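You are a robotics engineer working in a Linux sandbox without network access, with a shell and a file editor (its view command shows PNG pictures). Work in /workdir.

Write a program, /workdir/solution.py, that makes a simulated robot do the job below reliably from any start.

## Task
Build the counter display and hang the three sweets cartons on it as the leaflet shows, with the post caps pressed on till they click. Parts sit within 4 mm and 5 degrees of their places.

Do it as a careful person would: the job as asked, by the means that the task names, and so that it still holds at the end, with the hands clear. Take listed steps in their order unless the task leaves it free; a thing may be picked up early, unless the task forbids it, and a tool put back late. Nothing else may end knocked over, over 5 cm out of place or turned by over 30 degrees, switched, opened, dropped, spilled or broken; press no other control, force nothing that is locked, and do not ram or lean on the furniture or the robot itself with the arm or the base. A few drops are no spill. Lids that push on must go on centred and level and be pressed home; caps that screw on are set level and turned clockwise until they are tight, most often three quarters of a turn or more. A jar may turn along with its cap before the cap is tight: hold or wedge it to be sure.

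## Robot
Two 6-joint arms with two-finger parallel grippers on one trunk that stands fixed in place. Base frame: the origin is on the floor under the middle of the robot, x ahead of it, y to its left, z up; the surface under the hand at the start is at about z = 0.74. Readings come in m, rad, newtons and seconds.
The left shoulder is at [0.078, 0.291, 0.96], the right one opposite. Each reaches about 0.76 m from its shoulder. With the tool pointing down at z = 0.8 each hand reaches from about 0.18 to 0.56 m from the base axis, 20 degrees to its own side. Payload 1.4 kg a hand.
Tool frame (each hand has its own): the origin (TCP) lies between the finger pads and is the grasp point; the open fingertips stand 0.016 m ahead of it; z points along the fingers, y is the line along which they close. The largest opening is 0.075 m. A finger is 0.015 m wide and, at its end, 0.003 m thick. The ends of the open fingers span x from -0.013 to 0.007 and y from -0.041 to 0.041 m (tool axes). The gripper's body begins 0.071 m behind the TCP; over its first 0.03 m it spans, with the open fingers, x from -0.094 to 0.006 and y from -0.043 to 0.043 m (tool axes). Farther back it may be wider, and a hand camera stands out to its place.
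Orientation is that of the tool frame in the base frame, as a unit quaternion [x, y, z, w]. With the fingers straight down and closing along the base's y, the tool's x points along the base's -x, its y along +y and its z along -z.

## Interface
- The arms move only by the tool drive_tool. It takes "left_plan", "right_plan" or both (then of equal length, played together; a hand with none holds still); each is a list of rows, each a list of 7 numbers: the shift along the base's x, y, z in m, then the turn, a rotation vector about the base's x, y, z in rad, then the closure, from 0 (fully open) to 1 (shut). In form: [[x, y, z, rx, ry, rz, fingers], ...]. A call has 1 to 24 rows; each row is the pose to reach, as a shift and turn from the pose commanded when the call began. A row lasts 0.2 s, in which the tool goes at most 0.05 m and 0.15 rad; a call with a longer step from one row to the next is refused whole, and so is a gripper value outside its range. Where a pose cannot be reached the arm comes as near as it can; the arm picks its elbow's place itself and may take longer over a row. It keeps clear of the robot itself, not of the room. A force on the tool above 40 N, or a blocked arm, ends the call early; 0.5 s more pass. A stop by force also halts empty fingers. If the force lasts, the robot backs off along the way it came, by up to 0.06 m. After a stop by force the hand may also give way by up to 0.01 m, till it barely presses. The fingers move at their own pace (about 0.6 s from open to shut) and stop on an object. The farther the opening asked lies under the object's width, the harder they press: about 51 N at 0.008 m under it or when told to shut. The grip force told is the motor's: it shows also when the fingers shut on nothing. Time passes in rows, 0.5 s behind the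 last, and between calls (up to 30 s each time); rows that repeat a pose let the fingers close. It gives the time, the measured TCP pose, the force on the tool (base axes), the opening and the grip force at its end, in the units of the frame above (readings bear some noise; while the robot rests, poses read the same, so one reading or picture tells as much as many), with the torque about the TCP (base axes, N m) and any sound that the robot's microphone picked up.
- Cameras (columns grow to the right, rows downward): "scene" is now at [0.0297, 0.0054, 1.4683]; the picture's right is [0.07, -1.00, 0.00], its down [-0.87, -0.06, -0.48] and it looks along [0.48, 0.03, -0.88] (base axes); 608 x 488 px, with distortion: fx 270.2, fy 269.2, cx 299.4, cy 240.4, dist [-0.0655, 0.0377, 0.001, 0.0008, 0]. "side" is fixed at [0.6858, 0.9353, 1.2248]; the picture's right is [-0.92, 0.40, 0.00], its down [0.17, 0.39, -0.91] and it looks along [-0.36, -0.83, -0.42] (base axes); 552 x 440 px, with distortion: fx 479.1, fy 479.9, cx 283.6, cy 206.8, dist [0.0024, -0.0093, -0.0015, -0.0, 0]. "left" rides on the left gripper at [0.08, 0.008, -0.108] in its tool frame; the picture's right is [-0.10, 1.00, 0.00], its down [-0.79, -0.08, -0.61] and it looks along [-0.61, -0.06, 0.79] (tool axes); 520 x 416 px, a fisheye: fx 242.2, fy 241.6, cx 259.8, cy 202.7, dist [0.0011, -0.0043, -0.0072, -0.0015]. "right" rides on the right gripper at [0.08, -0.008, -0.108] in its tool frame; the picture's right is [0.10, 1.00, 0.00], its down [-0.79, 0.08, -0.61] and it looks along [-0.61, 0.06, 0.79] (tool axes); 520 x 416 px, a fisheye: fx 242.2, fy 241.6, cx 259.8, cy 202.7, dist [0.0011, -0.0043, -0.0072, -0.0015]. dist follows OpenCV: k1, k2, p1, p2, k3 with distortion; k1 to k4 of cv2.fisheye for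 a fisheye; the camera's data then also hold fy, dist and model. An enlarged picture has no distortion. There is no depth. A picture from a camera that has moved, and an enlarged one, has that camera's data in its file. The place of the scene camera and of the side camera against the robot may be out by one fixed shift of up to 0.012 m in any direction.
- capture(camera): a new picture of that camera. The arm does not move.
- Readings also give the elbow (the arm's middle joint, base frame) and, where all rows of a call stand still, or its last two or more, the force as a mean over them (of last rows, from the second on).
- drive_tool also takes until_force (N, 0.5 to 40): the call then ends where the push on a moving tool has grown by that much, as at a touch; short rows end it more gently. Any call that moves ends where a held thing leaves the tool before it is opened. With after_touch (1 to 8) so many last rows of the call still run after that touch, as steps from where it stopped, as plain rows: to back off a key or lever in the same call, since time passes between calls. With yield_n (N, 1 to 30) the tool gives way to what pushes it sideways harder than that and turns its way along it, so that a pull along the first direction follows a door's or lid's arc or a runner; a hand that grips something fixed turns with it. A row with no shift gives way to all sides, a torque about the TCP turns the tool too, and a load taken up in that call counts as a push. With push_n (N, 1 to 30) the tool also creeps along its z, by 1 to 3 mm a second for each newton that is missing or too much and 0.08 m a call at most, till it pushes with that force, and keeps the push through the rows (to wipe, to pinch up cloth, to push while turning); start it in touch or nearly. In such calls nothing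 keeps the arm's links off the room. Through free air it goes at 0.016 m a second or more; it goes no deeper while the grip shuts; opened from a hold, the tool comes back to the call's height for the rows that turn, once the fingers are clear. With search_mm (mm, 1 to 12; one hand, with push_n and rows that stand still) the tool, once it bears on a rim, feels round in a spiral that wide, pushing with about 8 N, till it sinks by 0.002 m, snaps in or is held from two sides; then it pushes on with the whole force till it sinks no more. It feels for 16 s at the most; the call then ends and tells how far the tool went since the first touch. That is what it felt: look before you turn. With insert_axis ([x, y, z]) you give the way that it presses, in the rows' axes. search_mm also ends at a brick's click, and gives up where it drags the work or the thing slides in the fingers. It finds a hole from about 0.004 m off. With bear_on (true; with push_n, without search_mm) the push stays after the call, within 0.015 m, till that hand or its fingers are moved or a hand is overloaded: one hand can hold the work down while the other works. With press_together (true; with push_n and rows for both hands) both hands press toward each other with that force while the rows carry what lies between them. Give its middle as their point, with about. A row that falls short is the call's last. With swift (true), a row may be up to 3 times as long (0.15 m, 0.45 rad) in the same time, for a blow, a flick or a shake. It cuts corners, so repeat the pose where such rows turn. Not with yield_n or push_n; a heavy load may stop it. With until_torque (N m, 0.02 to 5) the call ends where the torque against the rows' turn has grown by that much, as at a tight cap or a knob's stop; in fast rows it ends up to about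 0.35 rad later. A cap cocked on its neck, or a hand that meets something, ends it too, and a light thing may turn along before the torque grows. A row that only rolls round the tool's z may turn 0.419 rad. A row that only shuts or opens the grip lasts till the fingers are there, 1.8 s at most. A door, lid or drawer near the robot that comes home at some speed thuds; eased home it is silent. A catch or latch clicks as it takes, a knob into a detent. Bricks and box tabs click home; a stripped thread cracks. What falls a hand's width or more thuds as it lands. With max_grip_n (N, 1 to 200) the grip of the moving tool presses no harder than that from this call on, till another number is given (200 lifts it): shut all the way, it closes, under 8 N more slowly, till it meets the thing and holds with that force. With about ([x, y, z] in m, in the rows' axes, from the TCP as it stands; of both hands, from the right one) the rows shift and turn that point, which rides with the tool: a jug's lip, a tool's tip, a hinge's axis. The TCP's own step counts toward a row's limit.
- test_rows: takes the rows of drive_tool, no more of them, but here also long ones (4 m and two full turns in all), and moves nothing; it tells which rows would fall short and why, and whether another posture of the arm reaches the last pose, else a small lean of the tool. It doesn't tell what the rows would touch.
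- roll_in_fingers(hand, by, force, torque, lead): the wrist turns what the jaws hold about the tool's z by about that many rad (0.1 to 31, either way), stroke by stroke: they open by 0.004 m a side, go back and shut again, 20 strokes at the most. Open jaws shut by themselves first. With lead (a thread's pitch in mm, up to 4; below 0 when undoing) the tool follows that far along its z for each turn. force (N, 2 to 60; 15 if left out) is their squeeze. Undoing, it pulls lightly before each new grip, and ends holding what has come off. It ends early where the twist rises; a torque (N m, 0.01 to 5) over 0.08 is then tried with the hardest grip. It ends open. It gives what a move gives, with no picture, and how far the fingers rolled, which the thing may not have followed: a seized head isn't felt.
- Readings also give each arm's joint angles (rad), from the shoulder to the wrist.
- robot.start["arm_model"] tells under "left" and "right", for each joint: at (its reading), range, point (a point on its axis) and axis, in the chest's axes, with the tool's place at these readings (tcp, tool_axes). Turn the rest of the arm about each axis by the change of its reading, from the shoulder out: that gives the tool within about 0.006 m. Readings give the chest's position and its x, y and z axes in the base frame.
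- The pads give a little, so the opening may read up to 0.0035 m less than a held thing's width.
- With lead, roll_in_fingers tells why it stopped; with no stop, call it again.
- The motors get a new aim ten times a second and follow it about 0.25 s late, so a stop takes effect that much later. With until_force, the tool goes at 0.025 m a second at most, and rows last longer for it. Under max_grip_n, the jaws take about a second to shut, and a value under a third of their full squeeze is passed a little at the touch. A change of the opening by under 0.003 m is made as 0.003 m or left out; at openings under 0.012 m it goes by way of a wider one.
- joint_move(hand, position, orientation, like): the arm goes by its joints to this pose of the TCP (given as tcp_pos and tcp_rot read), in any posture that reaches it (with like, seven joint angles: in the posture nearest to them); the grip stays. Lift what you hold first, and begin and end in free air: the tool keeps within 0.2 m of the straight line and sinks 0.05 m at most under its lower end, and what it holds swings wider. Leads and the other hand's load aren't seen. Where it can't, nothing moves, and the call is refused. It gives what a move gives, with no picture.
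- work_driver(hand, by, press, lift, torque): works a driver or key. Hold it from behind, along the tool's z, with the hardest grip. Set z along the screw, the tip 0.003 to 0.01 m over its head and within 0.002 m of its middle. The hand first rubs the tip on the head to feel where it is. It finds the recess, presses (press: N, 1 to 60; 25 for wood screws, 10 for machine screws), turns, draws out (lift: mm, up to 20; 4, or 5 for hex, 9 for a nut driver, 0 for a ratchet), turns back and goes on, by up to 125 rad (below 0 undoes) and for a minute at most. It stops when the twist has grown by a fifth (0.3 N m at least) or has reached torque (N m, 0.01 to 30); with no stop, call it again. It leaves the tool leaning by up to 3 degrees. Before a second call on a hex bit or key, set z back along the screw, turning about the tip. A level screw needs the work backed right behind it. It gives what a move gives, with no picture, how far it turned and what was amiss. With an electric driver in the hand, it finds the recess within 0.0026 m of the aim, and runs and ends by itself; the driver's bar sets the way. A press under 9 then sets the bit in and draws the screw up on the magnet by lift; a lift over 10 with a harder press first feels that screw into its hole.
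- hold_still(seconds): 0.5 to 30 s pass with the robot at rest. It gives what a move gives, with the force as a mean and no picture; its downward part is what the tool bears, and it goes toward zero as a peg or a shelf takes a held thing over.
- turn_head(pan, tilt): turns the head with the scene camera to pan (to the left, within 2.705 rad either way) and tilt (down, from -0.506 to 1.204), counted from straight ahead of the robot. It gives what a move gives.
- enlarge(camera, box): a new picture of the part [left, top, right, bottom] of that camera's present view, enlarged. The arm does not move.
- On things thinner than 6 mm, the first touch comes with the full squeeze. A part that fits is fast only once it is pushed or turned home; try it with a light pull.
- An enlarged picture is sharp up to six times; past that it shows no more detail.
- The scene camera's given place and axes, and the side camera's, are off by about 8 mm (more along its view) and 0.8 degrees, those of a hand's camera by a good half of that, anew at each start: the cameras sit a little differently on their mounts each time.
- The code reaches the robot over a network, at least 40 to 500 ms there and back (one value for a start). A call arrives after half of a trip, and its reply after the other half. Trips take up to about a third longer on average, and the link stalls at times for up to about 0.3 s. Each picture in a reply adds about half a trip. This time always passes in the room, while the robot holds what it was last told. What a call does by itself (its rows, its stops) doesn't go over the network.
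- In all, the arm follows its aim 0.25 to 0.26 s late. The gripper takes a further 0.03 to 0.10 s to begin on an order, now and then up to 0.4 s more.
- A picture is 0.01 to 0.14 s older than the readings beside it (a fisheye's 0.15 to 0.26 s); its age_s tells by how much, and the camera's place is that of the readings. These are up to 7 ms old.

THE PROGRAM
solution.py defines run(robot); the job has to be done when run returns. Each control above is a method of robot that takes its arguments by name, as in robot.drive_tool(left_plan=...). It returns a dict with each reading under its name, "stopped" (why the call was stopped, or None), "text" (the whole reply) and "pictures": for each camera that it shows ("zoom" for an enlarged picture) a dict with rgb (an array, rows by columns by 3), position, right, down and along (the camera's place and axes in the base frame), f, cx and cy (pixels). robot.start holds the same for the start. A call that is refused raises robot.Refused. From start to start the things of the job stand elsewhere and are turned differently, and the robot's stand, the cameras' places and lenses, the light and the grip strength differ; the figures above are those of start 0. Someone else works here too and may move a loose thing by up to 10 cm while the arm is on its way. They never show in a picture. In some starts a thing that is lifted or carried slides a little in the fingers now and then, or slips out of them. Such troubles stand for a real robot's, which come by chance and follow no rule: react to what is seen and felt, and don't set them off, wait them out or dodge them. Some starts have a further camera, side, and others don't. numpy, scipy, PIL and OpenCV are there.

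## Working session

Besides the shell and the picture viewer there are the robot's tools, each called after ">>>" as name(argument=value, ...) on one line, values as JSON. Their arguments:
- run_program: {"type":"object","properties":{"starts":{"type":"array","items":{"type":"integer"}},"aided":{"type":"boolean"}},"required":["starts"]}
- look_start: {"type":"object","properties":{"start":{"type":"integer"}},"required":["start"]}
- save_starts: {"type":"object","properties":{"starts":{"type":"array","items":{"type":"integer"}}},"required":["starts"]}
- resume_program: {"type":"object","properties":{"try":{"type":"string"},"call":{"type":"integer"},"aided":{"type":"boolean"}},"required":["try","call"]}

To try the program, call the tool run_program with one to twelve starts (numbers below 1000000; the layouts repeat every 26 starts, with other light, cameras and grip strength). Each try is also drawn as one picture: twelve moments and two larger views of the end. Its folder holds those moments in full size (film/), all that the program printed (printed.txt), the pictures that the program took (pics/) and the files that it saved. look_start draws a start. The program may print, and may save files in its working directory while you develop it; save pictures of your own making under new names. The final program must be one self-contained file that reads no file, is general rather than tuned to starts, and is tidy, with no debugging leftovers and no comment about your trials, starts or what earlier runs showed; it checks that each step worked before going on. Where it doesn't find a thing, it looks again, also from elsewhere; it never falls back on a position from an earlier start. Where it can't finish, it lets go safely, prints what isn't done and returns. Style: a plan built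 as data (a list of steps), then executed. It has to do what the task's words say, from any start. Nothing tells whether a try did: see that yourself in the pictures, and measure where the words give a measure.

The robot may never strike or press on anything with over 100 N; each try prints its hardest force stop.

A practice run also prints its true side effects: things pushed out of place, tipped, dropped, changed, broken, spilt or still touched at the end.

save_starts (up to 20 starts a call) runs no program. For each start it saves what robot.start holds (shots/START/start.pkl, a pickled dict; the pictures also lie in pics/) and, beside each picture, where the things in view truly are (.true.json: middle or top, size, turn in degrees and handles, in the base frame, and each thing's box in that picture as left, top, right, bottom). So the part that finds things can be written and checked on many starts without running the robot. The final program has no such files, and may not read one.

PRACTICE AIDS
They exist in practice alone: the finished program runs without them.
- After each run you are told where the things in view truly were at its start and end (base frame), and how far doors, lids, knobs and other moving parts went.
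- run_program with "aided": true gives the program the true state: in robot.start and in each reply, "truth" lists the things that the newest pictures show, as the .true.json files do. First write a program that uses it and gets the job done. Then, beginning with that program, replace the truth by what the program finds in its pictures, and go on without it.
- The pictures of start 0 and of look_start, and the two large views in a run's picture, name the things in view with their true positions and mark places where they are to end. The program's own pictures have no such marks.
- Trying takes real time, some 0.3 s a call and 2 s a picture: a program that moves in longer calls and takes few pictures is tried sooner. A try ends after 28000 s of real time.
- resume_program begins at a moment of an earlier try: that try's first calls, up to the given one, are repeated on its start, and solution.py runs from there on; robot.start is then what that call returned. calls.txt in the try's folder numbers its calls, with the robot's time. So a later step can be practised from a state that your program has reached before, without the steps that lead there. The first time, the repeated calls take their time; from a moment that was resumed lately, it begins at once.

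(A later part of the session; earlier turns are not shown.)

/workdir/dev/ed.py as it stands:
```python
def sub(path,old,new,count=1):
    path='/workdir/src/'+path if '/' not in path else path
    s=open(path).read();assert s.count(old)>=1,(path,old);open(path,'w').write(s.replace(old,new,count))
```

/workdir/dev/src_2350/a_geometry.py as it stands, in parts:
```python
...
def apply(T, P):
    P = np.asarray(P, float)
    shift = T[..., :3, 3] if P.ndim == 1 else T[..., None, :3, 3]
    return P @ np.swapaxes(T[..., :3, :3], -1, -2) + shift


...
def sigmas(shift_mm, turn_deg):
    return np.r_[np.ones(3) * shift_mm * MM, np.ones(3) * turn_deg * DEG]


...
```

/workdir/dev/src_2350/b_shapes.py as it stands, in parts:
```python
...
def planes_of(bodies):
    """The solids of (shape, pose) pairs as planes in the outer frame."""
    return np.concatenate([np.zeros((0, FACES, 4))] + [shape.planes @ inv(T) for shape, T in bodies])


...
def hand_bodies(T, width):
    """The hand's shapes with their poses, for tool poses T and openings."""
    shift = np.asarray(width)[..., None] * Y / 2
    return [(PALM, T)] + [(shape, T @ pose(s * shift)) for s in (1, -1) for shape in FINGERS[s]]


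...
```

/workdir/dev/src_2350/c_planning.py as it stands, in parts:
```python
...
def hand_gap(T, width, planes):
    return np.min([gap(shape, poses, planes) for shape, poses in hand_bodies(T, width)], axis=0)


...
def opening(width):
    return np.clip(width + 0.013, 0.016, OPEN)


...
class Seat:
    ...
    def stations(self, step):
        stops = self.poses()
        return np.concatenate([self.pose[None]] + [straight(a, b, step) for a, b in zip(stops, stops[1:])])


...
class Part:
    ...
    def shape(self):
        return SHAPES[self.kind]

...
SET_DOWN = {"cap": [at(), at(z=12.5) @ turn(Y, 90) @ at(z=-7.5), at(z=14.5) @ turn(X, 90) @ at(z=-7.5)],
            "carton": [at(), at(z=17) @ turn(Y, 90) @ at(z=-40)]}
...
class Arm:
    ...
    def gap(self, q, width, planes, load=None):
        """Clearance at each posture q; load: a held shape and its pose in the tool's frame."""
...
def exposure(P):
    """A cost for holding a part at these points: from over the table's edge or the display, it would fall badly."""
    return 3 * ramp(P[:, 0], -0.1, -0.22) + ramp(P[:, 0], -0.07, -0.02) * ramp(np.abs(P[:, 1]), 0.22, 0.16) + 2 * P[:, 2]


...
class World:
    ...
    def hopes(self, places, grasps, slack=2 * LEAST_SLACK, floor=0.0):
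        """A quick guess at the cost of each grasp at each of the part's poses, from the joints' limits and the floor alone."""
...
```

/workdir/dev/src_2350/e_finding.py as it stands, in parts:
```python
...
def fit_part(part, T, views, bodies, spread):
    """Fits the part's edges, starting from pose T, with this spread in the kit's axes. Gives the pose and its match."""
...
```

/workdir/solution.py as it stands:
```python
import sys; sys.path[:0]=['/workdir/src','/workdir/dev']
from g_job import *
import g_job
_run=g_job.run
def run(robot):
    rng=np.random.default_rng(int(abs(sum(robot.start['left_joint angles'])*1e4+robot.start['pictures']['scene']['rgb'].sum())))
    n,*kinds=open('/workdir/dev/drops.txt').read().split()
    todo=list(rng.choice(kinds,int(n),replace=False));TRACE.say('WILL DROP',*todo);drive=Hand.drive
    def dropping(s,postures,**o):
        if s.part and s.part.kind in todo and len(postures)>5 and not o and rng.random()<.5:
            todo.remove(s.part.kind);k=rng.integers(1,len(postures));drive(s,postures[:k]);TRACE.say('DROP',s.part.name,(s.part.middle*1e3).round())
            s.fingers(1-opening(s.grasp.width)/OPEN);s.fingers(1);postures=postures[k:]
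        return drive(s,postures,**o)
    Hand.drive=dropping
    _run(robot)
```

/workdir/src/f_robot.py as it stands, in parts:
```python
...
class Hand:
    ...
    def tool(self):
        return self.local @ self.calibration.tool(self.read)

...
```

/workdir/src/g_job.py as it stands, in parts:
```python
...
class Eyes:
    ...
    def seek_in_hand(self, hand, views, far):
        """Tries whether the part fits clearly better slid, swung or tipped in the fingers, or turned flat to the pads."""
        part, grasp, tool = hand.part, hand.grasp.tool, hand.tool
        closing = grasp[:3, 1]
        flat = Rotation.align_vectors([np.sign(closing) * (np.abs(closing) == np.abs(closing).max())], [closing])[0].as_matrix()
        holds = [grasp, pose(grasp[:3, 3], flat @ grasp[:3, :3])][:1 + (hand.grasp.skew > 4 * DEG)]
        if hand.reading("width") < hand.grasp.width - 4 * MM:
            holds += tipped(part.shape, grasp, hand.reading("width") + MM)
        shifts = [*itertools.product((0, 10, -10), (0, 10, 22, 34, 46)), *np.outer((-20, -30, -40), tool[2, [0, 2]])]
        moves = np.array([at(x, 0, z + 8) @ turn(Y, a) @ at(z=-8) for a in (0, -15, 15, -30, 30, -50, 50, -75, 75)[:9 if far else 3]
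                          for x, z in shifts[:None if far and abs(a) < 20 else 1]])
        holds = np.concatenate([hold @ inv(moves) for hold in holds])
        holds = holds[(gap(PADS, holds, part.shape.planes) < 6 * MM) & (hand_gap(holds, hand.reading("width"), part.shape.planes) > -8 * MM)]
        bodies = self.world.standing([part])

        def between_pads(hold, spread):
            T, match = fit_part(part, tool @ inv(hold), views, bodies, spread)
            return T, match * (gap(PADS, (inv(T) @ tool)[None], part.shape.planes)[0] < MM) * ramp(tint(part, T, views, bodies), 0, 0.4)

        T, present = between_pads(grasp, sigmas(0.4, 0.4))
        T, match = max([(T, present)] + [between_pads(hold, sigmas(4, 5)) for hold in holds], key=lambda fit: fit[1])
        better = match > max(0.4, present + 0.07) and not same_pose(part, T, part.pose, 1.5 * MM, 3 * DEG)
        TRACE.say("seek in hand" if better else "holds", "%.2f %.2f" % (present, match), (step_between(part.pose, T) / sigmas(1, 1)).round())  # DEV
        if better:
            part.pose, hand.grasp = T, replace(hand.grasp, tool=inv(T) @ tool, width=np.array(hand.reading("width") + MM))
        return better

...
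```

```bash
cd /workdir; grep -v "miss\|MEM" runs/035_start354/trace.txt | awk '/STATE 2 /{f=1} /STATE 3 /{f=0} f' | grep -v "drive" | sed -n 6,75p | cut -c1-200
```

```text
[102 148/294] look030 l m0.50/351 cam[-0.6 0.4 1.7 0.2 -0.1 0.3] | plain q0.47 d[-0.1 -0.3 -1.5 -0.5 -0.0 0.1] ERR[1.3, 1.1, 1.0] yaw-0 tilt 68/68
[105 153/303] look031 r m0.53/244 cam[-0.8 1.7 0.9 -0.1 0.0 0.1] | plain q0.69 d[0.2 -1.7 1.0 0.5 0.6 -0.3] ERR[0.2, -0.2, 0.2] yaw0 tilt 68/68
[115 167/322] look032 r m0.56/462 cam[-1.0 -0.6 1.8 -0.1 0.0 -0.1] | plain q0.59 d[1.2 0.5 -0.6 -0.1 -0.4 0.5] ERR[-0.3, -0.6, -0.6] yaw0 tilt 68/68
[115 167/322] leg plain pegboard 1.1 right at [-2.0, -31.0, 35.0] z [-0.96, 0.27, -0.11] w70 -> grooves plain [25.0, 0.0, 45.0]
[119 179/337] look033 r m0.58/181 cam[0.7 0.8 0.0 -0.2 -0.1 -0.1] | plain q0.74 d[-2.1 -0.1 -0.6 -0.1 0.2 -0.2] ERR[3.2, -0.7, -2.2] yaw-1 tilt 0/0 | post q0.49 d[-0.5 -0.8 -0.0 0.3 -0.2 0.3] ERR[-0.0
[123 182/342] look034 r m0.60/174 cam[-0.1 0.1 0.4 -0.1 -0.2 0.1] | plain q0.73 d[2.4 -0.3 0.9 0.5 0.2 -0.2] ERR[0.5, -0.1, -0.3] yaw-0 tilt 1/0 | post q0.54 d[-0.1 -0.3 -0.1 0.2 0.0 0.3] ERR[-0.1, -0
[127 187/348] probe 2.7
[128 192/356] probe 1.8
[129 196/365] probe 2.1
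[132 197/370] look035 r m0.58/174 cam[0.4 -0.4 0.7 0.2 -0.1 0.0] | plain q0.70 d[-0.7 0.3 0.0 -0.1 -0.0 0.6] ERR[0.8, 0.5, -0.5] yaw-1 tilt 1/1 | post q0.52 d[0.1 0.3 -0.0 -0.1 0.1 0.0] ERR[-0.0, -0.4
[132 197/375] holds 0.67 0.71 [-0. -0. -0. -0. -0. -0.]
[134 197/382] look036 r m0.58/174 cam[0.3 -0.2 0.6 0.1 -0.1 0.0] | plain q0.71 d[0.1 0.1 0.1 -0.1 -0.0 0.1] ERR[0.5, 0.7, 0.0] yaw-1 tilt 1/1 | post q0.50 d[0.1 0.2 -0.0 -0.1 0.0 -0.0] ERR[0.1, -0.1, 
[137 207/386] probe 2.3
[138 211/393] probe 1.5
[139 216/401] probe 2.2
[142 217/406] look037 r m0.58/174 cam[0.5 -0.3 0.4 0.1 -0.0 0.0] | plain q0.70 d[-0.4 -0.0 -0.1 -0.0 -0.0 0.6] ERR[0.6, 0.1, -0.3] yaw-1 tilt 0/0 | post q0.53 d[-0.1 -0.0 -0.0 0.0 -0.1 0.3] ERR[-0.1, 
[142 217/411] holds 0.69 0.71 [-0. -0. -0. -0. -0. -0.]
[144 217/417] look038 r m0.58/173 cam[0.5 -0.2 0.4 0.1 -0.1 0.0] | plain q0.71 d[-0.1 0.0 -0.0 0.0 -0.0 -0.1] ERR[0.7, 0.3, -1.0] yaw-1 tilt 0/0 | post q0.54 d[0.0 0.0 0.0 -0.0 0.0 0.2] ERR[-0.1, -0.1
[146 225/421] probe 2.6
[147 230/429] probe 1.7
[148 234/437] probe 2.2
[151 236/441] look039 r m0.58/176 cam[0.7 -0.1 0.5 0.1 -0.1 0.0] | plain q0.69 d[0.0 0.1 0.0 -0.0 -0.0 0.0] ERR[1.1, 0.5, -0.2] yaw-1 tilt 0/1 | post q0.50 d[0.0 -0.1 0.1 -0.0 -0.0 0.3] ERR[-0.0, -0.3
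[151 236/445] holds 0.69 0.71 [-0. -0. -0. -0.  0. -0.]
[153 236/452] look040 r m0.59/171 cam[0.5 0.0 0.4 0.0 -0.0 0.0] | plain q0.73 d[0.4 0.1 0.3 -0.2 -0.0 0.2] ERR[0.7, 0.6, -0.6] yaw-0 tilt 0/1 | post q0.50 d[0.0 0.1 0.1 -0.1 0.0 0.3] ERR[0.0, -0.1, 0.
[156 245/457] probe 1.3
[157 249/464] probe 1.0
[158 254/470] probe 1.5
[161 255/474] look041 r m0.59/177 cam[0.1 -0.4 0.4 0.1 -0.0 0.0] | plain q0.71 d[0.1 -0.2 -0.0 0.0 -0.0 -0.0] ERR[1.3, -0.4, -0.7] yaw-1 tilt 0/0 | post q0.53 d[-0.2 -0.0 -0.0 0.1 -0.0 0.0] ERR[-0.2, 
[161 255/479] holds 0.70 0.71 [ 0. -0. -0. -0. -0. -0.]
[163 255/486] look042 r m0.58/178 cam[0.2 -0.2 0.4 0.0 -0.0 0.0] | plain q0.68 d[-0.2 0.1 -0.0 -0.0 -0.0 -0.0] ERR[1.4, -0.3, -0.6] yaw-1 tilt 0/0 | post q0.51 d[-0.1 -0.2 0.0 0.1 -0.0 0.1] ERR[-0.3, 
[166 264/491] probe 1.5
[167 269/498] probe 1.9
[168 273/506] probe 1.2
[171 275/510] look043 r m0.58/175 cam[0.5 -0.1 0.3 0.0 -0.0 -0.0] | plain q0.73 d[-2.2 0.1 -1.0 -0.2 -0.2 0.9] ERR[3.2, -0.6, -2.1] yaw-0 tilt 1/1 | post q0.53 d[0.1 -0.0 -0.0 0.0 0.0 0.1] ERR[-0.2, -
[171 275/515] holds 0.73 0.73 [-0.  0.  0. -0. -0. -0.]
[173 275/520] look044 r m0.58/176 cam[0.5 0.1 0.3 0.0 -0.1 0.1] | plain q0.73 d[0.0 0.4 -0.1 0.1 -0.1 0.0] ERR[2.9, -0.4, -1.5] yaw-0 tilt 1/1 | post q0.53 d[-0.1 0.1 -0.0 -0.1 -0.1 0.0] ERR[-0.3, -0.
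[177 285/524] probe 1.2
[178 289/531] probe 1.9
[179 294/538] probe 3.1
[182 295/543] look045 r m0.59/174 cam[0.7 -0.0 0.2 0.1 -0.1 0.0] | plain q0.72 d[-0.1 -0.0 -0.1 0.0 0.1 0.7] ERR[2.3, -0.5, -1.8] yaw-1 tilt 0/0 | post q0.50 d[-0.0 0.1 -0.1 0.0 0.0 -0.1] ERR[-0.3, -0
[182 295/549] holds 0.67 0.72 [-0.  0. -0. -0. -0. -0.]
[184 295/554] look046 r m0.60/176 cam[0.6 -0.0 0.1 0.0 -0.1 0.0] | plain q0.72 d[0.0 0.0 -0.0 0.0 -0.0 -0.0] ERR[2.2, -0.4, -1.5] yaw-1 tilt 0/0 | post q0.52 d[0.1 0.1 -0.1 0.0 0.0 -0.1] ERR[-0.3, -0.
[188 305/559] probe 3.3
[189 309/566] probe 3.2
[190 314/572] probe 2.9
[193 315/576] look047 r m0.59/175 cam[0.5 -0.1 0.2 0.1 -0.1 0.0] | plain q0.72 d[-0.1 0.1 0.1 -0.1 -0.0 0.0] ERR[2.5, -0.0, -1.4] yaw0 tilt 1/1 | post q0.53 d[-0.0 0.2 -0.0 -0.0 -0.0 -0.0] ERR[-0.3, 0
[193 315/587] holds 0.66 0.72 [-0.  0. -0. -0. -0. -0.]
[195 315/592] look048 r m0.59/175 cam[0.6 -0.0 0.2 0.1 -0.1 0.0] | plain q0.70 d[-0.0 0.0 0.0 -0.0 -0.0 -0.0] ERR[2.4, 0.0, -1.4] yaw0 tilt 1/1 | post q0.52 d[-0.0 -0.1 -0.0 0.0 -0.1 -0.1] ERR[-0.3, 0
[199 325/597] probe 2.1
[200 330/603] probe 1.6
[201 334/610] probe 2.1
[204 335/615] look049 r m0.59/176 cam[0.4 -0.0 0.0 0.0 -0.1 0.0] | plain q0.72 d[-1.0 -0.0 -0.1 -0.1 0.0 1.9] ERR[2.0, -0.1, -1.5] yaw-0 tilt 1/1 | post q0.51 d[0.1 0.0 -0.1 0.0 0.0 -0.1] ERR[-0.2, 0.
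[204 335/623] holds 0.69 0.73 [-0.  0. -0. -0. -0. -0.]
[204 335/623] TROUBLE the plain pegboard does not go into place 
[205 335/628] kit 0.56 0.56 [ 0.2  0.2  0.   0.   0.  -0. ]
[208 335/632] look050 r m0.49/334 cam[-0.7 0.2 -0.3 0.1 -0.0 0.0] | plain q0.65 d[0.2 -0.3 -0.1 -0.0 0.2 -0.0] ERR[2.5, 0.2, -0.6] yaw-0 tilt 1/1
[216 335/645] found yellow carton None  v0.28 m0.30(t31) v0.29 m0.30(t34) v0.09 m0.22(t0)
[217 335/649] leg plain pegboard 8.8 right at [-1.0, -31.0, 36.0] z [-0.93, 0.34, -0.11] w70 -> air [-40.0, 138.0, 310.0]
[221 351/659] look052 r m0.53/368 cam[-0.2 -0.3 1.3 -0.2 -0.1 0.1] | plain q0.56 d[0.6 0.0 0.5 -0.1 -0.4 0.2] ERR[-0.3, 0.2, -0.6] yaw0 tilt 15/15
[225 355/667] look053 l m0.55/299 cam[-0.6 -0.2 -1.0 -0.1 -0.4 0.2] | plain q0.58 d[0.7 -0.0 -0.6 0.3 -0.0 -0.1] ERR[-0.0, -0.4, -1.2] yaw0 tilt 15/15
[234 370/686] look054 l m0.59/471 cam[-1.0 -0.0 -0.7 0.1 -0.0 -0.1] | plain q0.62 d[1.1 -0.3 -0.7 -0.0 0.2 1.8] ERR[0.6, -0.2, -0.8] yaw-0 tilt 15/16
[234 370/687] leg plain pegboard 1.0 left at [0.0, 31.0, 36.0] z [0.95, 0.23, -0.23] w69 -> grooves plain [25.0, 0.0, 45.0]
[238 374/694] look055 l m0.62/219 cam[-0.1 -0.4 0.1 0.0 -0.2 0.2] | plain q0.73 d[0.0 -0.3 -0.0 -0.0 -0.2 0.2] ERR[-0.3, 0.0, 0.2] yaw-0 tilt 2/2 | post q0.45 d[-0.2 -0.0 -0.0 0.0 -0.0 -0.3] ERR[-0.4,
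[244 378/702] look056 l m0.57/241 cam[0.6 -0.8 -1.0 0.1 -0.2 0.2] | plain q0.70 d[-0.1 -0.1 -0.0 0.0 0.1 0.0] ERR[0.4, -0.0, -0.4] yaw0 tilt 1/1 | post q0.39 d[0.6 0.7 -0.1 -0.2 0.5 -0.4] ERR[0.2, 0.7
[248 384/707] probe 0.5
[249 388/714] probe 11.7
[251 398/732] entered 2.2 short 0
[256 401/738] look057 l m0.67/210 cam[-2.4 2.9 0.6 -0.1 -0.0 -0.1] | plain q0.67 d[0.1 0.2 1.1 -0.2 -0.7 -0.0] ERR[-0.1, -0.4, -0.2] yaw-0 tilt 0/0
[256 401/738] sits plain pegboard [ 0.1  0.2  1.1 -0.2 -0.7 -0. ]
```

```bash
cd /workdir; PYTHONPATH=dev python3 - <<'E'
from ed import sub
sub('src/g_job.py','''better = match > max(0.4, present + 0.07) and''','''better = match > np.clip(0.4, present + 0.07, present + 0.25) and''')
E
for p in "349 hold" "353 hold" "353 where" "350 where" "356 where" "357 way.to" "358 slipped"; do set -- $p; echo "== $p"; grep -v "miss\|MEM" runs/035_start$1/trace.txt | grep -m1 -B5 -A6 "TROUBLE.*$2" | grep -v "kit 0" | cut -c1-190; done
```

```text
== 349 hold
[284 452/757] leg cap 6.1 right at [-0.0, 0.0, 17.0] z [0.69, -0.01, -0.72] w29 -> top 0 [25.0, 120.0, 252.0]
[288 460/766] look061 r m0.62/250 cam[0.6 0.6 2.5 -0.0 0.2 -0.2]
[288 460/777] way round 0.00 -1.50 1.50 
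[288 460/777] found cap [-157.0, 272.0, 8.0] ERR[0.1, -0.2, -0.4] yaw-1 tilt 0/0 v0.71 m0.56(t0) v0.71 m0.55(t0) v0.64 m0.56(t0)
[289 467/781]    drive right 6 {'until_force': 12} F [-0.4, 0.3, -1.4] w 0.0422 0.1 stopped in row 5 (right hand): the force on the tool changed by as much as was asked; the commanded pose n
[290 469/782] TROUBLE the right hand did not get hold of the cap 
[294 478/791] leg cap 8.3 right at [-2.0, 0.0, 21.0] z [0.34, 0.0, -0.94] w29 -> table [-119.0, 159.0, 0.0]
[299 488/800] look063 r m0.69/181 cam[0.5 0.1 -0.8 -0.0 -0.0 0.0]
[299 488/804] way round 0.00 -1.00 2.30 
[299 488/804] found cap [-157.0, 272.0, 8.0] ERR[-0.0, 0.0, -0.2] yaw-0 tilt 0/0 v0.82 m0.71(t0) v0.82 m0.71(t0) v0.82 m0.71(t0)
[300 495/807]    drive right 6 {'until_force': 12} F [-0.5, 0.3, 0.4] w 0.0422 0.0 
== 353 hold
[132 244/426] leg plain pegboard 7.2 left at [0.0, 33.0, 63.0] z [0.0, -0.26, -0.97] w6 -> air [-78.0, -270.0, 178.0]
[137 254/442] look039 l m0.57/419 cam[0.4 -0.6 1.1 -0.0 -0.0 0.2] | plain q0.57 d[-0.4 -0.5 0.8 -0.2 0.3 0.2] ERR[0.3, -0.5, 0.1] yaw0 tilt 61/61
[141 261/454] look040 r m0.52/340 cam[-1.2 0.2 -1.7 -0.1 -0.0 -0.0] | plain q0.54 d[-0.0 0.4 0.3 -0.0 0.2 0.1] ERR[0.3, -0.1, 0.4] yaw0 tilt 61/61
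[142 266/458]    drive right 6 {'until_force': 12} F [-0.7, -1.8, 0.7] w 0.0748 0.1 
[144 273/464]    drive right 1 {'max_grip_n': 25.0} F [-1.2, -1.7, 1.6] w 0.0 0.1 
[146 276/467] TROUBLE the right hand did not get hold of the plain pegboard 
[151 280/489] look041 l m0.57/422 cam[0.9 -0.0 1.4 -0.2 0.0 0.2] | plain q0.56 d[-0.0 -0.1 -0.4 0.2 0.1 -0.0] ERR[0.8, -0.4, -0.7] yaw-0 tilt 61/61
[152 280/493] leg plain pegboard 6.6 left at [0.0, 32.0, 63.0] z [-0.0, -0.26, -0.97] w6 -> air [-28.0, -228.0, 287.0]
[156 291/500] look042 l m0.59/363 cam[-0.3 -0.1 0.2 0.1 -0.1 0.0] | plain q0.58 d[0.1 1.8 0.9 0.5 -0.2 0.1] ERR[-0.3, 1.0, 1.7] yaw1 tilt 74/74
[160 298/512] look043 r m0.61/263 cam[-0.1 0.7 -0.3 0.0 -0.1 0.0] | plain q0.62 d[0.1 -1.2 -0.8 -0.6 0.5 -0.2] ERR[0.0, 0.1, 0.6] yaw-0 tilt 73/74
[161 304/515]    drive right 6 {'until_force': 12} F [1.3, -0.2, -0.2] w 0.075 0.0 
== 353 where
[29 55/110] STATE 0 call 29
[30 55/127] behind cap 1.7 3.4 3.3
[30 55/131] leg cap 4.9 left at [0.0, -6.0, 19.0] z [0.0, 0.64, -0.77] w25 -> table [105.0, 185.0, 0.0]
[34 79/142] look019 l m0.56/419 cam[1.4 0.2 1.4 0.2 0.0 0.4]
[34 79/144] found cap None  v1.00 m0.23(t2) v-248.99 m0.04(t3) v-253.99 m0.05(t3)
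[34 79/144] TROUBLE the cap is not where it was 
[44 87/168] way round 0.00 -1.00 1.00 
[44 87/168] found cap [102.0, -59.0, 8.0] ERR[0.7, -0.2, -0.4] yaw1 tilt 0/0 v0.95 m0.61(t0) v0.95 m0.61(t0) v0.94 m0.64(t3)
[45 87/177] behind cap 1.3 1.4 9.0
[45 87/182] leg cap 4.3 left at [0.0, -2.0, 21.0] z [0.0, 0.34, -0.94] w25 -> table [-169.0, 402.0, 0.0]
[49 103/192] look022 l m0.54/221 cam[0.2 0.9 -0.2 0.2 0.1 0.0]
== 350 where
[480 782/1290] sits sign [-0.4  0.  -0.3 -0.1 -0.7  0. ]
[480 782/1290] STATE 8 call 480
[481 782/1292] leg cap 3.0 left at [2.0, 0.0, 21.0] z [-0.34, 0.0, -0.94] w29 -> top 0 [25.0, 120.0, 252.0]
[487 794/1302] look095 l m0.66/213 cam[-0.4 -0.2 -0.1 0.2 0.2 0.3]
[487 794/1304] found cap None  v1.00 m0.05(t0) v-3.11 m0.06(t2) v-3.04 m0.06(t2)
[487 794/1304] TROUBLE the cap is not where it was 
[497 800/1327] way round 0.00 0.00 0.00 
[497 800/1327] found cap [-162.0, 394.0, 8.0] ERR[-0.0, 0.6, -0.4] yaw-1 tilt 0/0 v0.96 m0.60(t0) v0.96 m0.60(t0) v0.96 m0.59(t180)
[498 800/1330] leg cap 2.8 left at [2.0, 0.0, 21.0] z [-0.34, 0.0, -0.94] w29 -> top 0 [25.0, 120.0, 252.0]
[502 811/1336] look098 l m0.71/214 cam[-0.1 -0.3 -0.1 0.1 0.2 0.1]
[502 811/1349] way round 0.00 -2.00 2.00 
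== 356 where
[365 575/920] sits sign [-0.1 -0.9 -0.5 -0.2 -0.9  0. ]
[365 575/920] STATE 8 call 365
[366 575/924] leg cap 6.7 left at [0.0, 1.0, 21.0] z [0.0, -0.0, -1.0] w25 -> table [-159.0, -111.0, 0.0]
[370 582/931] look075 l m0.69/388 cam[-0.4 -0.3 -0.4 0.1 -0.2 0.0]
[370 582/931] found cap None  v1.00 m0.14(t1) v-1.31 m0.14(t1) v-1.34 m0.20(t3)
[370 582/931] TROUBLE the cap is not where it was 
[380 586/947] way round 0.00 0.00 0.00 
[380 586/947] found cap [-65.0, 306.0, 8.0] ERR[0.3, 0.8, -0.4] yaw0 tilt 0/0 v0.90 m0.51(t0) v0.90 m0.50(t0) v0.91 m0.56(t5)
[381 586/951] leg cap 7.1 left at [0.0, 1.0, 21.0] z [0.0, -0.17, -0.98] w25 -> table [38.0, 208.0, 0.0]
[385 594/956] look078 l m0.67/356 cam[0.3 0.0 -0.8 0.1 0.3 -0.3]
[385 594/972] way round 0.00 -2.00 2.00 
== 357 way.to
[272 401/707]    drive right 1 {'max_grip_n': 50.0} F [0.6, -0.1, -0.1] w 0.0027 50.9 
[274 405/712] present hook
[277 405/716] look059 r m0.57/445 cam[-0.7 0.0 0.5 -0.1 0.0 0.0] | hook q0.48 d[-2.6 -0.7 -0.2 -1.9 -5.5 0.3] ERR[0.6, 1.8, -0.7] yaw-1 tilt 60/61
[277 405/719] holds 0.53 0.53 [-0. -0.  0. -0.  0. -0.]
[277 405/753] leg hook None
[277 405/753] TROUBLE no way to bring the hook there 
[279 433/782] present hook
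[282 433/786] look060 r m0.62/752 cam[0.5 0.4 0.1 0.1 0.0 -0.1] | hook q0.57 d[0.4 1.0 -0.5 0.9 -0.8 -0.2] ERR[-1.0, -0.7, -0.9] yaw1 tilt 82/82
[282 433/791] holds 0.64 0.65 [ 0. -0. -0. -0. -0. -0.]
[285 464/853]    drive right 4 {'until_force': 10} F [0.5, 0.4, 0.8] w 0.0027 50.9 
[285 464/853] entered 2.3 short 0
== 358 slipped
[30 51/180] leg post 0.8 right at [-5.0, 0.0, 127.0] z [0.97, 0.0, -0.26] w24 -> socket 0 [25.0, 120.0, 10.0]
[34 79/188] look019 r m0.67/344 cam[-0.2 -0.3 4.8 0.3 0.0 0.1] | post q0.72 d[0.2 -0.0 0.2 0.0 -0.0 -0.2] ERR[0.2, -0.0, 0.2] yaw-0 tilt 0/0
[35 83/190]    drive right 6 {'until_force': 12} F [-0.9, -0.2, 0.5] w 0.0371 0.1 
[36 84/192]    drive right 1 {'max_grip_n': 50.0} F [-1.8, -1.3, 3.1] w 0.0238 51.2 
[37 86/196] DROP post [  91. -230.  183.]
[40 90/199] TROUBLE the post slipped out of the right hand 
[41 92/200]    drive right 5 {'until_force': 8} F [0.7, -0.1, -0.5] w 0.0 38.8 
[52 98/217] way round -0.21 -0.04 -0.17 FLIP
[52 98/217] found post [208.0, -224.0, 37.0] ERR[-13.1, 2.6, 14.9] yaw1 tilt 101/100 v0.53 m0.58(t79) v0.53 m0.58(t79) v0.63 m0.44(t74)
[53 98/223] leg post 6.5 right at [3.0, 0.0, 121.0] z [-0.5, 0.0, 0.87] w24 -> air [-150.0, -35.0, 233.0]
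[58 112/237] look021 r m0.67/160 cam[-0.5 0.0 0.8 -0.1 -0.1 -0.0]
```

```bash
cd /workdir/dev; export OMP_NUM_THREADS=1; (python3 bench2.py 3 > /tmp/b2a.txt 2>&1 & python3 bench2.py 19 > /tmp/b2b.txt 2>&1; wait); cat /tmp/b2a.txt /tmp/b2b.txt | cut -c1-200 | head; cd ..; cat build.py; python3 build.py; wc solution.py; grep -n "DEV\|TRACE\|DEBUG\|open(" solution.py | head; python3 -m pyflakes solution.py 2>&1 | head; sed -n 1,60p solution.py | cut -c1-160; awk 'length>150' solution.py | wc -l
```

```text
3 (0.515 0.08) 12s rows 513s <behind cap 9.0 7.5 6.7> <behind cap 8.1 7.5 6.7> <behind cap 7.5 7.5 6.7> plain:l>air(7) hook:r>rail 0(6) sign:l>air(8) cap:r>top 1(7) red:r>table(7) 
19 (0.365 0.13) 17s rows 590s <behind cap 1.1 1.6 6.3> cap:l>table(4) plain:l>air(10) hook:l>notch 1(8) hook:l>air(8) cap:l>top 1(6) <path 1s room 9 n6> yellow:r>table(7) <path 1s room 13 n5> pink:r>t
"""Joins src/*.py into solution.py, without the development lines."""
import ast, collections, glob, re
parts = ["\n".join(l for l in open(f).read().split("\n") if not l.rstrip().endswith("# DEV")).strip("\n") for f in sorted(glob.glob("/workdir/src/*.py"))]
text = re.sub(r"\n{4,}", "\n\n\n", "\n\n\n".join(parts)) + "\n"
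tree = ast.parse(text)
words = collections.Counter(re.findall(r"[A-Za-z_]\w*", text))
names = set()
for node in ast.walk(tree):
    if isinstance(node, (ast.FunctionDef, ast.ClassDef)): names.add(node.name)
    elif isinstance(node, ast.Name) and isinstance(node.ctx, ast.Store): names.add(node.id)
    elif isinstance(node, ast.alias): names.add(node.asname or node.name)
    elif isinstance(node, ast.arg): names.add(node.arg)
print("unused:", sorted(n for n in names if words[n] == 1 and n not in ("run",) and not n.startswith("__")))
assert "TRACE" not in text and "DEBUG" not in text
open("/workdir/solution.py", "w").write(text)
print(len(text.split("\n")), "lines; longest", max(map(len, text.split("\n"))))
unused: []
3029 lines; longest 155
  3028  19652 157844 solution.py
python3.13: No module named pyflakes
"""Builds the counter display of the leaflet and hangs the three sweets cartons on it.

All planning is done in the kit frame: origin under the middle of the stand's foot, on the mat,
x away from the robot, z up. Parts are measured in mm and kept in m.
"""
import collections
import contextlib
import copy
import functools
import itertools
from dataclasses import dataclass, replace

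import cv2
import numpy as np
from numpy.lib.stride_tricks import sliding_window_view
from scipy.linalg import block_diag
from scipy.spatial import ConvexHull
from scipy.spatial.transform import Rotation

# ---------------------------------------------------------------- geometry

X, Y, Z = np.eye(3)
MM = 0.001
DEG = np.pi / 180
HANDS = ("left", "right")
norm = np.linalg.norm


def unit(v):
    return np.asarray(v, float) / norm(v, axis=-1, keepdims=True)


def ramp(value, none, full):
    return np.clip((value - none) / (full - none), 0, 1)


def rot(axis, angle):
    """Turn about a unit axis; an array of angles gives an array of matrices."""
    K = np.array([[0, -axis[2], axis[1]], [axis[2], 0, -axis[0]], [-axis[1], axis[0], 0]], float)
    a = np.asarray(angle, float)[..., None, None]
    return np.eye(3) + np.sin(a) * K + (1 - np.cos(a)) * (K @ K)


def pose(p=(0, 0, 0), R=np.eye(3)):
    p = np.asarray(p, float)
    T = np.zeros(np.broadcast_shapes(p.shape[:-1], R.shape[:-2]) + (4, 4))
    T[..., :3, :3], T[..., :3, 3], T[..., 3, 3] = R, p, 1
    return T


def at(x=0, y=0, z=0, R=np.eye(3)):
    return pose(np.array([x, y, z]) * MM, R)


def turn(axis, degrees):
    return pose(R=rot(axis, np.asarray(degrees) * DEG))


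def inv(T):
    R = np.swapaxes(T[..., :3, :3], -1, -2)
1
```

```bash
cd /workdir; awk 'length>144 {print FILENAME": "FNR": "$0}' src/*.py | grep -v "# DEV" | cut -c1-200
```

```text
src/c_planning.py: 86:     by_sides = [(T, width, force, cost + 3 * ramp(gap(tab, inv(T)[None], fingers)[0], 5 * MM, -3 * MM)) for z in (22, 35, 45) for x in (0, 9, -9)
src/c_planning.py: 294:     return [replace(seat, pose=at(z=d) @ seat.pose @ same, way=tuple((x, y, z - d) for x, y, z in seat.way), cost=seat.cost + d / 20, mouth=seat.mouth - d)
src/c_planning.py: 424:         return next((s for s in [seat, *pulls] if (clear := gap(part.shape, s.stations(0.005), planes)).min() > min(clear[0], MM) - 1.5 * MM), seat)
src/c_planning.py: 659:             self.in_air = world.hopes(self.places, grasps) + (part.kind in SET_DOWN) + exposure(apply(self.places, part.shape.centre))[:, None] / 4
src/c_planning.py: 664:                 b = b[hand_gap(grasps.tool[b], opening(grasps.width[b]), planes_of(hand_bodies(grasps.tool[a], opening(grasps.width[a])))) > 0.008]
src/c_planning.py: 757:         wide = self.ends[0] + rng.uniform(-0.2, 1.2, (n, 1)) * np.diff(self.ends, axis=0) + rng.normal(size=(n, 6)) * rng.uniform(0.05, 0.7, (n, 1))
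src/e_finding.py: 283:         support = self.shifted[((np.angle(along) * 12 / np.pi).round().astype(int) % 12, *uv.round().clip(0, self.SIZE - 1).astype(int).T[::-1])]
src/e_finding.py: 466:             T = fit_part(part, T, good, bodies, sigmas((6, 12, 0.5), (0.3, 4, 3)) if abs(R[0, 0]) > 0.7 else sigmas((12, 6, 0.5), (4, 0.3, 3)))[0]
src/f_robot.py: 198:         self.part, self.grasp = part, replace(grasp, cost=np.zeros(()), leeway=np.array(2.5 * MM), width=np.minimum(grasp.width, width + 2 * MM))
```

```bash
cd /workdir; PYTHONPATH=dev python3 - <<'E'
from ed import sub
sub('src/c_planning.py','''5 * MM, -3 * MM)) for z in (22, 35, 45) for x in (0, 9, -9)
''','''5 * MM, -3 * MM))
                for z in (22, 35, 45) for x in (0, 9, -9)
''')
sub('src/c_planning.py','''for x, y, z in seat.way), cost=seat.cost + d / 20, mouth=seat.mouth - d)
            for d in drops''','''for x, y, z in seat.way),
                    cost=seat.cost + d / 20, mouth=seat.mouth - d) for d in drops''')
sub('src/c_planning.py','''        return next((s for s in [seat, *pulls] if (clear := gap(part.shape, s.stations(0.005), planes)).min() > min(clear[0], MM) - 1.5 * MM), seat)
''','''        for option in (seat, *pulls):
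            clear = gap(part.shape, option.stations(0.005), planes)
            if clear.min() > min(clear[0], MM) - 1.5 * MM:
                return option
        return seat
''')
sub('src/c_planning.py','''            self.in_air = world.hopes(self.places, grasps) + (part.kind in SET_DOWN) + exposure(apply(self.places, part.shape.centre))[:, None] / 4
''','''            risk = exposure(apply(self.places, part.shape.centre))[:, None] / 4
            self.in_air = world.hopes(self.places, grasps) + (part.kind in SET_DOWN) + risk
''')
sub('src/c_planning.py','''                b = b[hand_gap(grasps.tool[b], opening(grasps.width[b]), planes_of(hand_bodies(grasps.tool[a], opening(grasps.width[a])))) > 0.008]
''','''                giver = planes_of(hand_bodies(grasps.tool[a], opening(grasps.width[a])))
                b = b[hand_gap(grasps.tool[b], opening(grasps.width[b]), giver) > 0.008]
''')
sub('src/c_planning.py',''' * np.diff(self.ends, axis=0) + rng.normal(size=(n, 6)) * rng.uniform(0.05, 0.7, (n, 1))
''',''' * np.diff(self.ends, axis=0)
        wide += rng.normal(size=(n, 6)) * rng.uniform(0.05, 0.7, (n, 1))
''')
sub('src/e_finding.py','''        support = self.shifted[((np.angle(along) * 12 / np.pi).round().astype(int) % 12, *uv.round()''','''        direction = (np.angle(along) * 12 / np.pi).round().astype(int) % 12
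        support = self.shifted[(direction, *uv.round()''')
sub('src/e_finding.py','''            T = fit_part(part, T, good, bodies, sigmas((6, 12, 0.5), (0.3, 4, 3)) if abs(R[0, 0]) > 0.7 else sigmas((12, 6, 0.5), (4, 0.3, 3)))[0]
''','''            spread = sigmas((6, 12, 0.5), (0.3, 4, 3)) if abs(R[0, 0]) > 0.7 else sigmas((12, 6, 0.5), (4, 0.3, 3))
            T = fit_part(part, T, good, bodies, spread)[0]
''')
sub('src/f_robot.py','''        self.part, self.grasp = part, replace(grasp, cost=np.zeros(()), leeway=np.array(2.5 * MM), width=np.minimum(grasp.width, width + 2 * MM))
''','''        self.part = part
        self.grasp = replace(grasp, cost=np.zeros(()), leeway=np.array(2.5 * MM), width=np.minimum(grasp.width, width + 2 * MM))
''')
E
cd dev; export OMP_NUM_THREADS=1; (python3 bench2.py 3 > /tmp/b2a.txt 2>&1 & python3 bench2.py 19 > /tmp/b2b.txt 2>&1; wait); cat /tmp/b2a.txt /tmp/b2b.txt | cut -c1-200 | head; cd ..; grep -n "direction" src/e_finding.py | head; python3 build.py; cp solution.py dev/built_036.py; cp -r src dev/src_0050; python3 -c "import solution"
```

```text
3 (0.515 0.08) 12s rows 513s <behind cap 9.0 7.5 6.7> <behind cap 8.1 7.5 6.7> <behind cap 7.5 7.5 6.7> plain:l>air(7) hook:r>rail 0(6) sign:l>air(8) cap:r>top 1(7) red:r>table(7) 
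19 (0.365 0.13) 17s rows 590s <behind cap 1.1 1.6 6.3> cap:l>table(4) plain:l>air(10) hook:l>notch 1(8) hook:l>air(8) cap:l>top 1(6) <path 1s room 9 n6> yellow:r>table(7) <path 1s room 13 n5> pink:r>t
283:        direction = (np.angle(along) * 12 / np.pi).round().astype(int) % 12
284:        support = self.shifted[(direction, *uv.round().clip(0, self.SIZE - 1).astype(int).T[::-1])]
unused: []
3040 lines; longest 142
```

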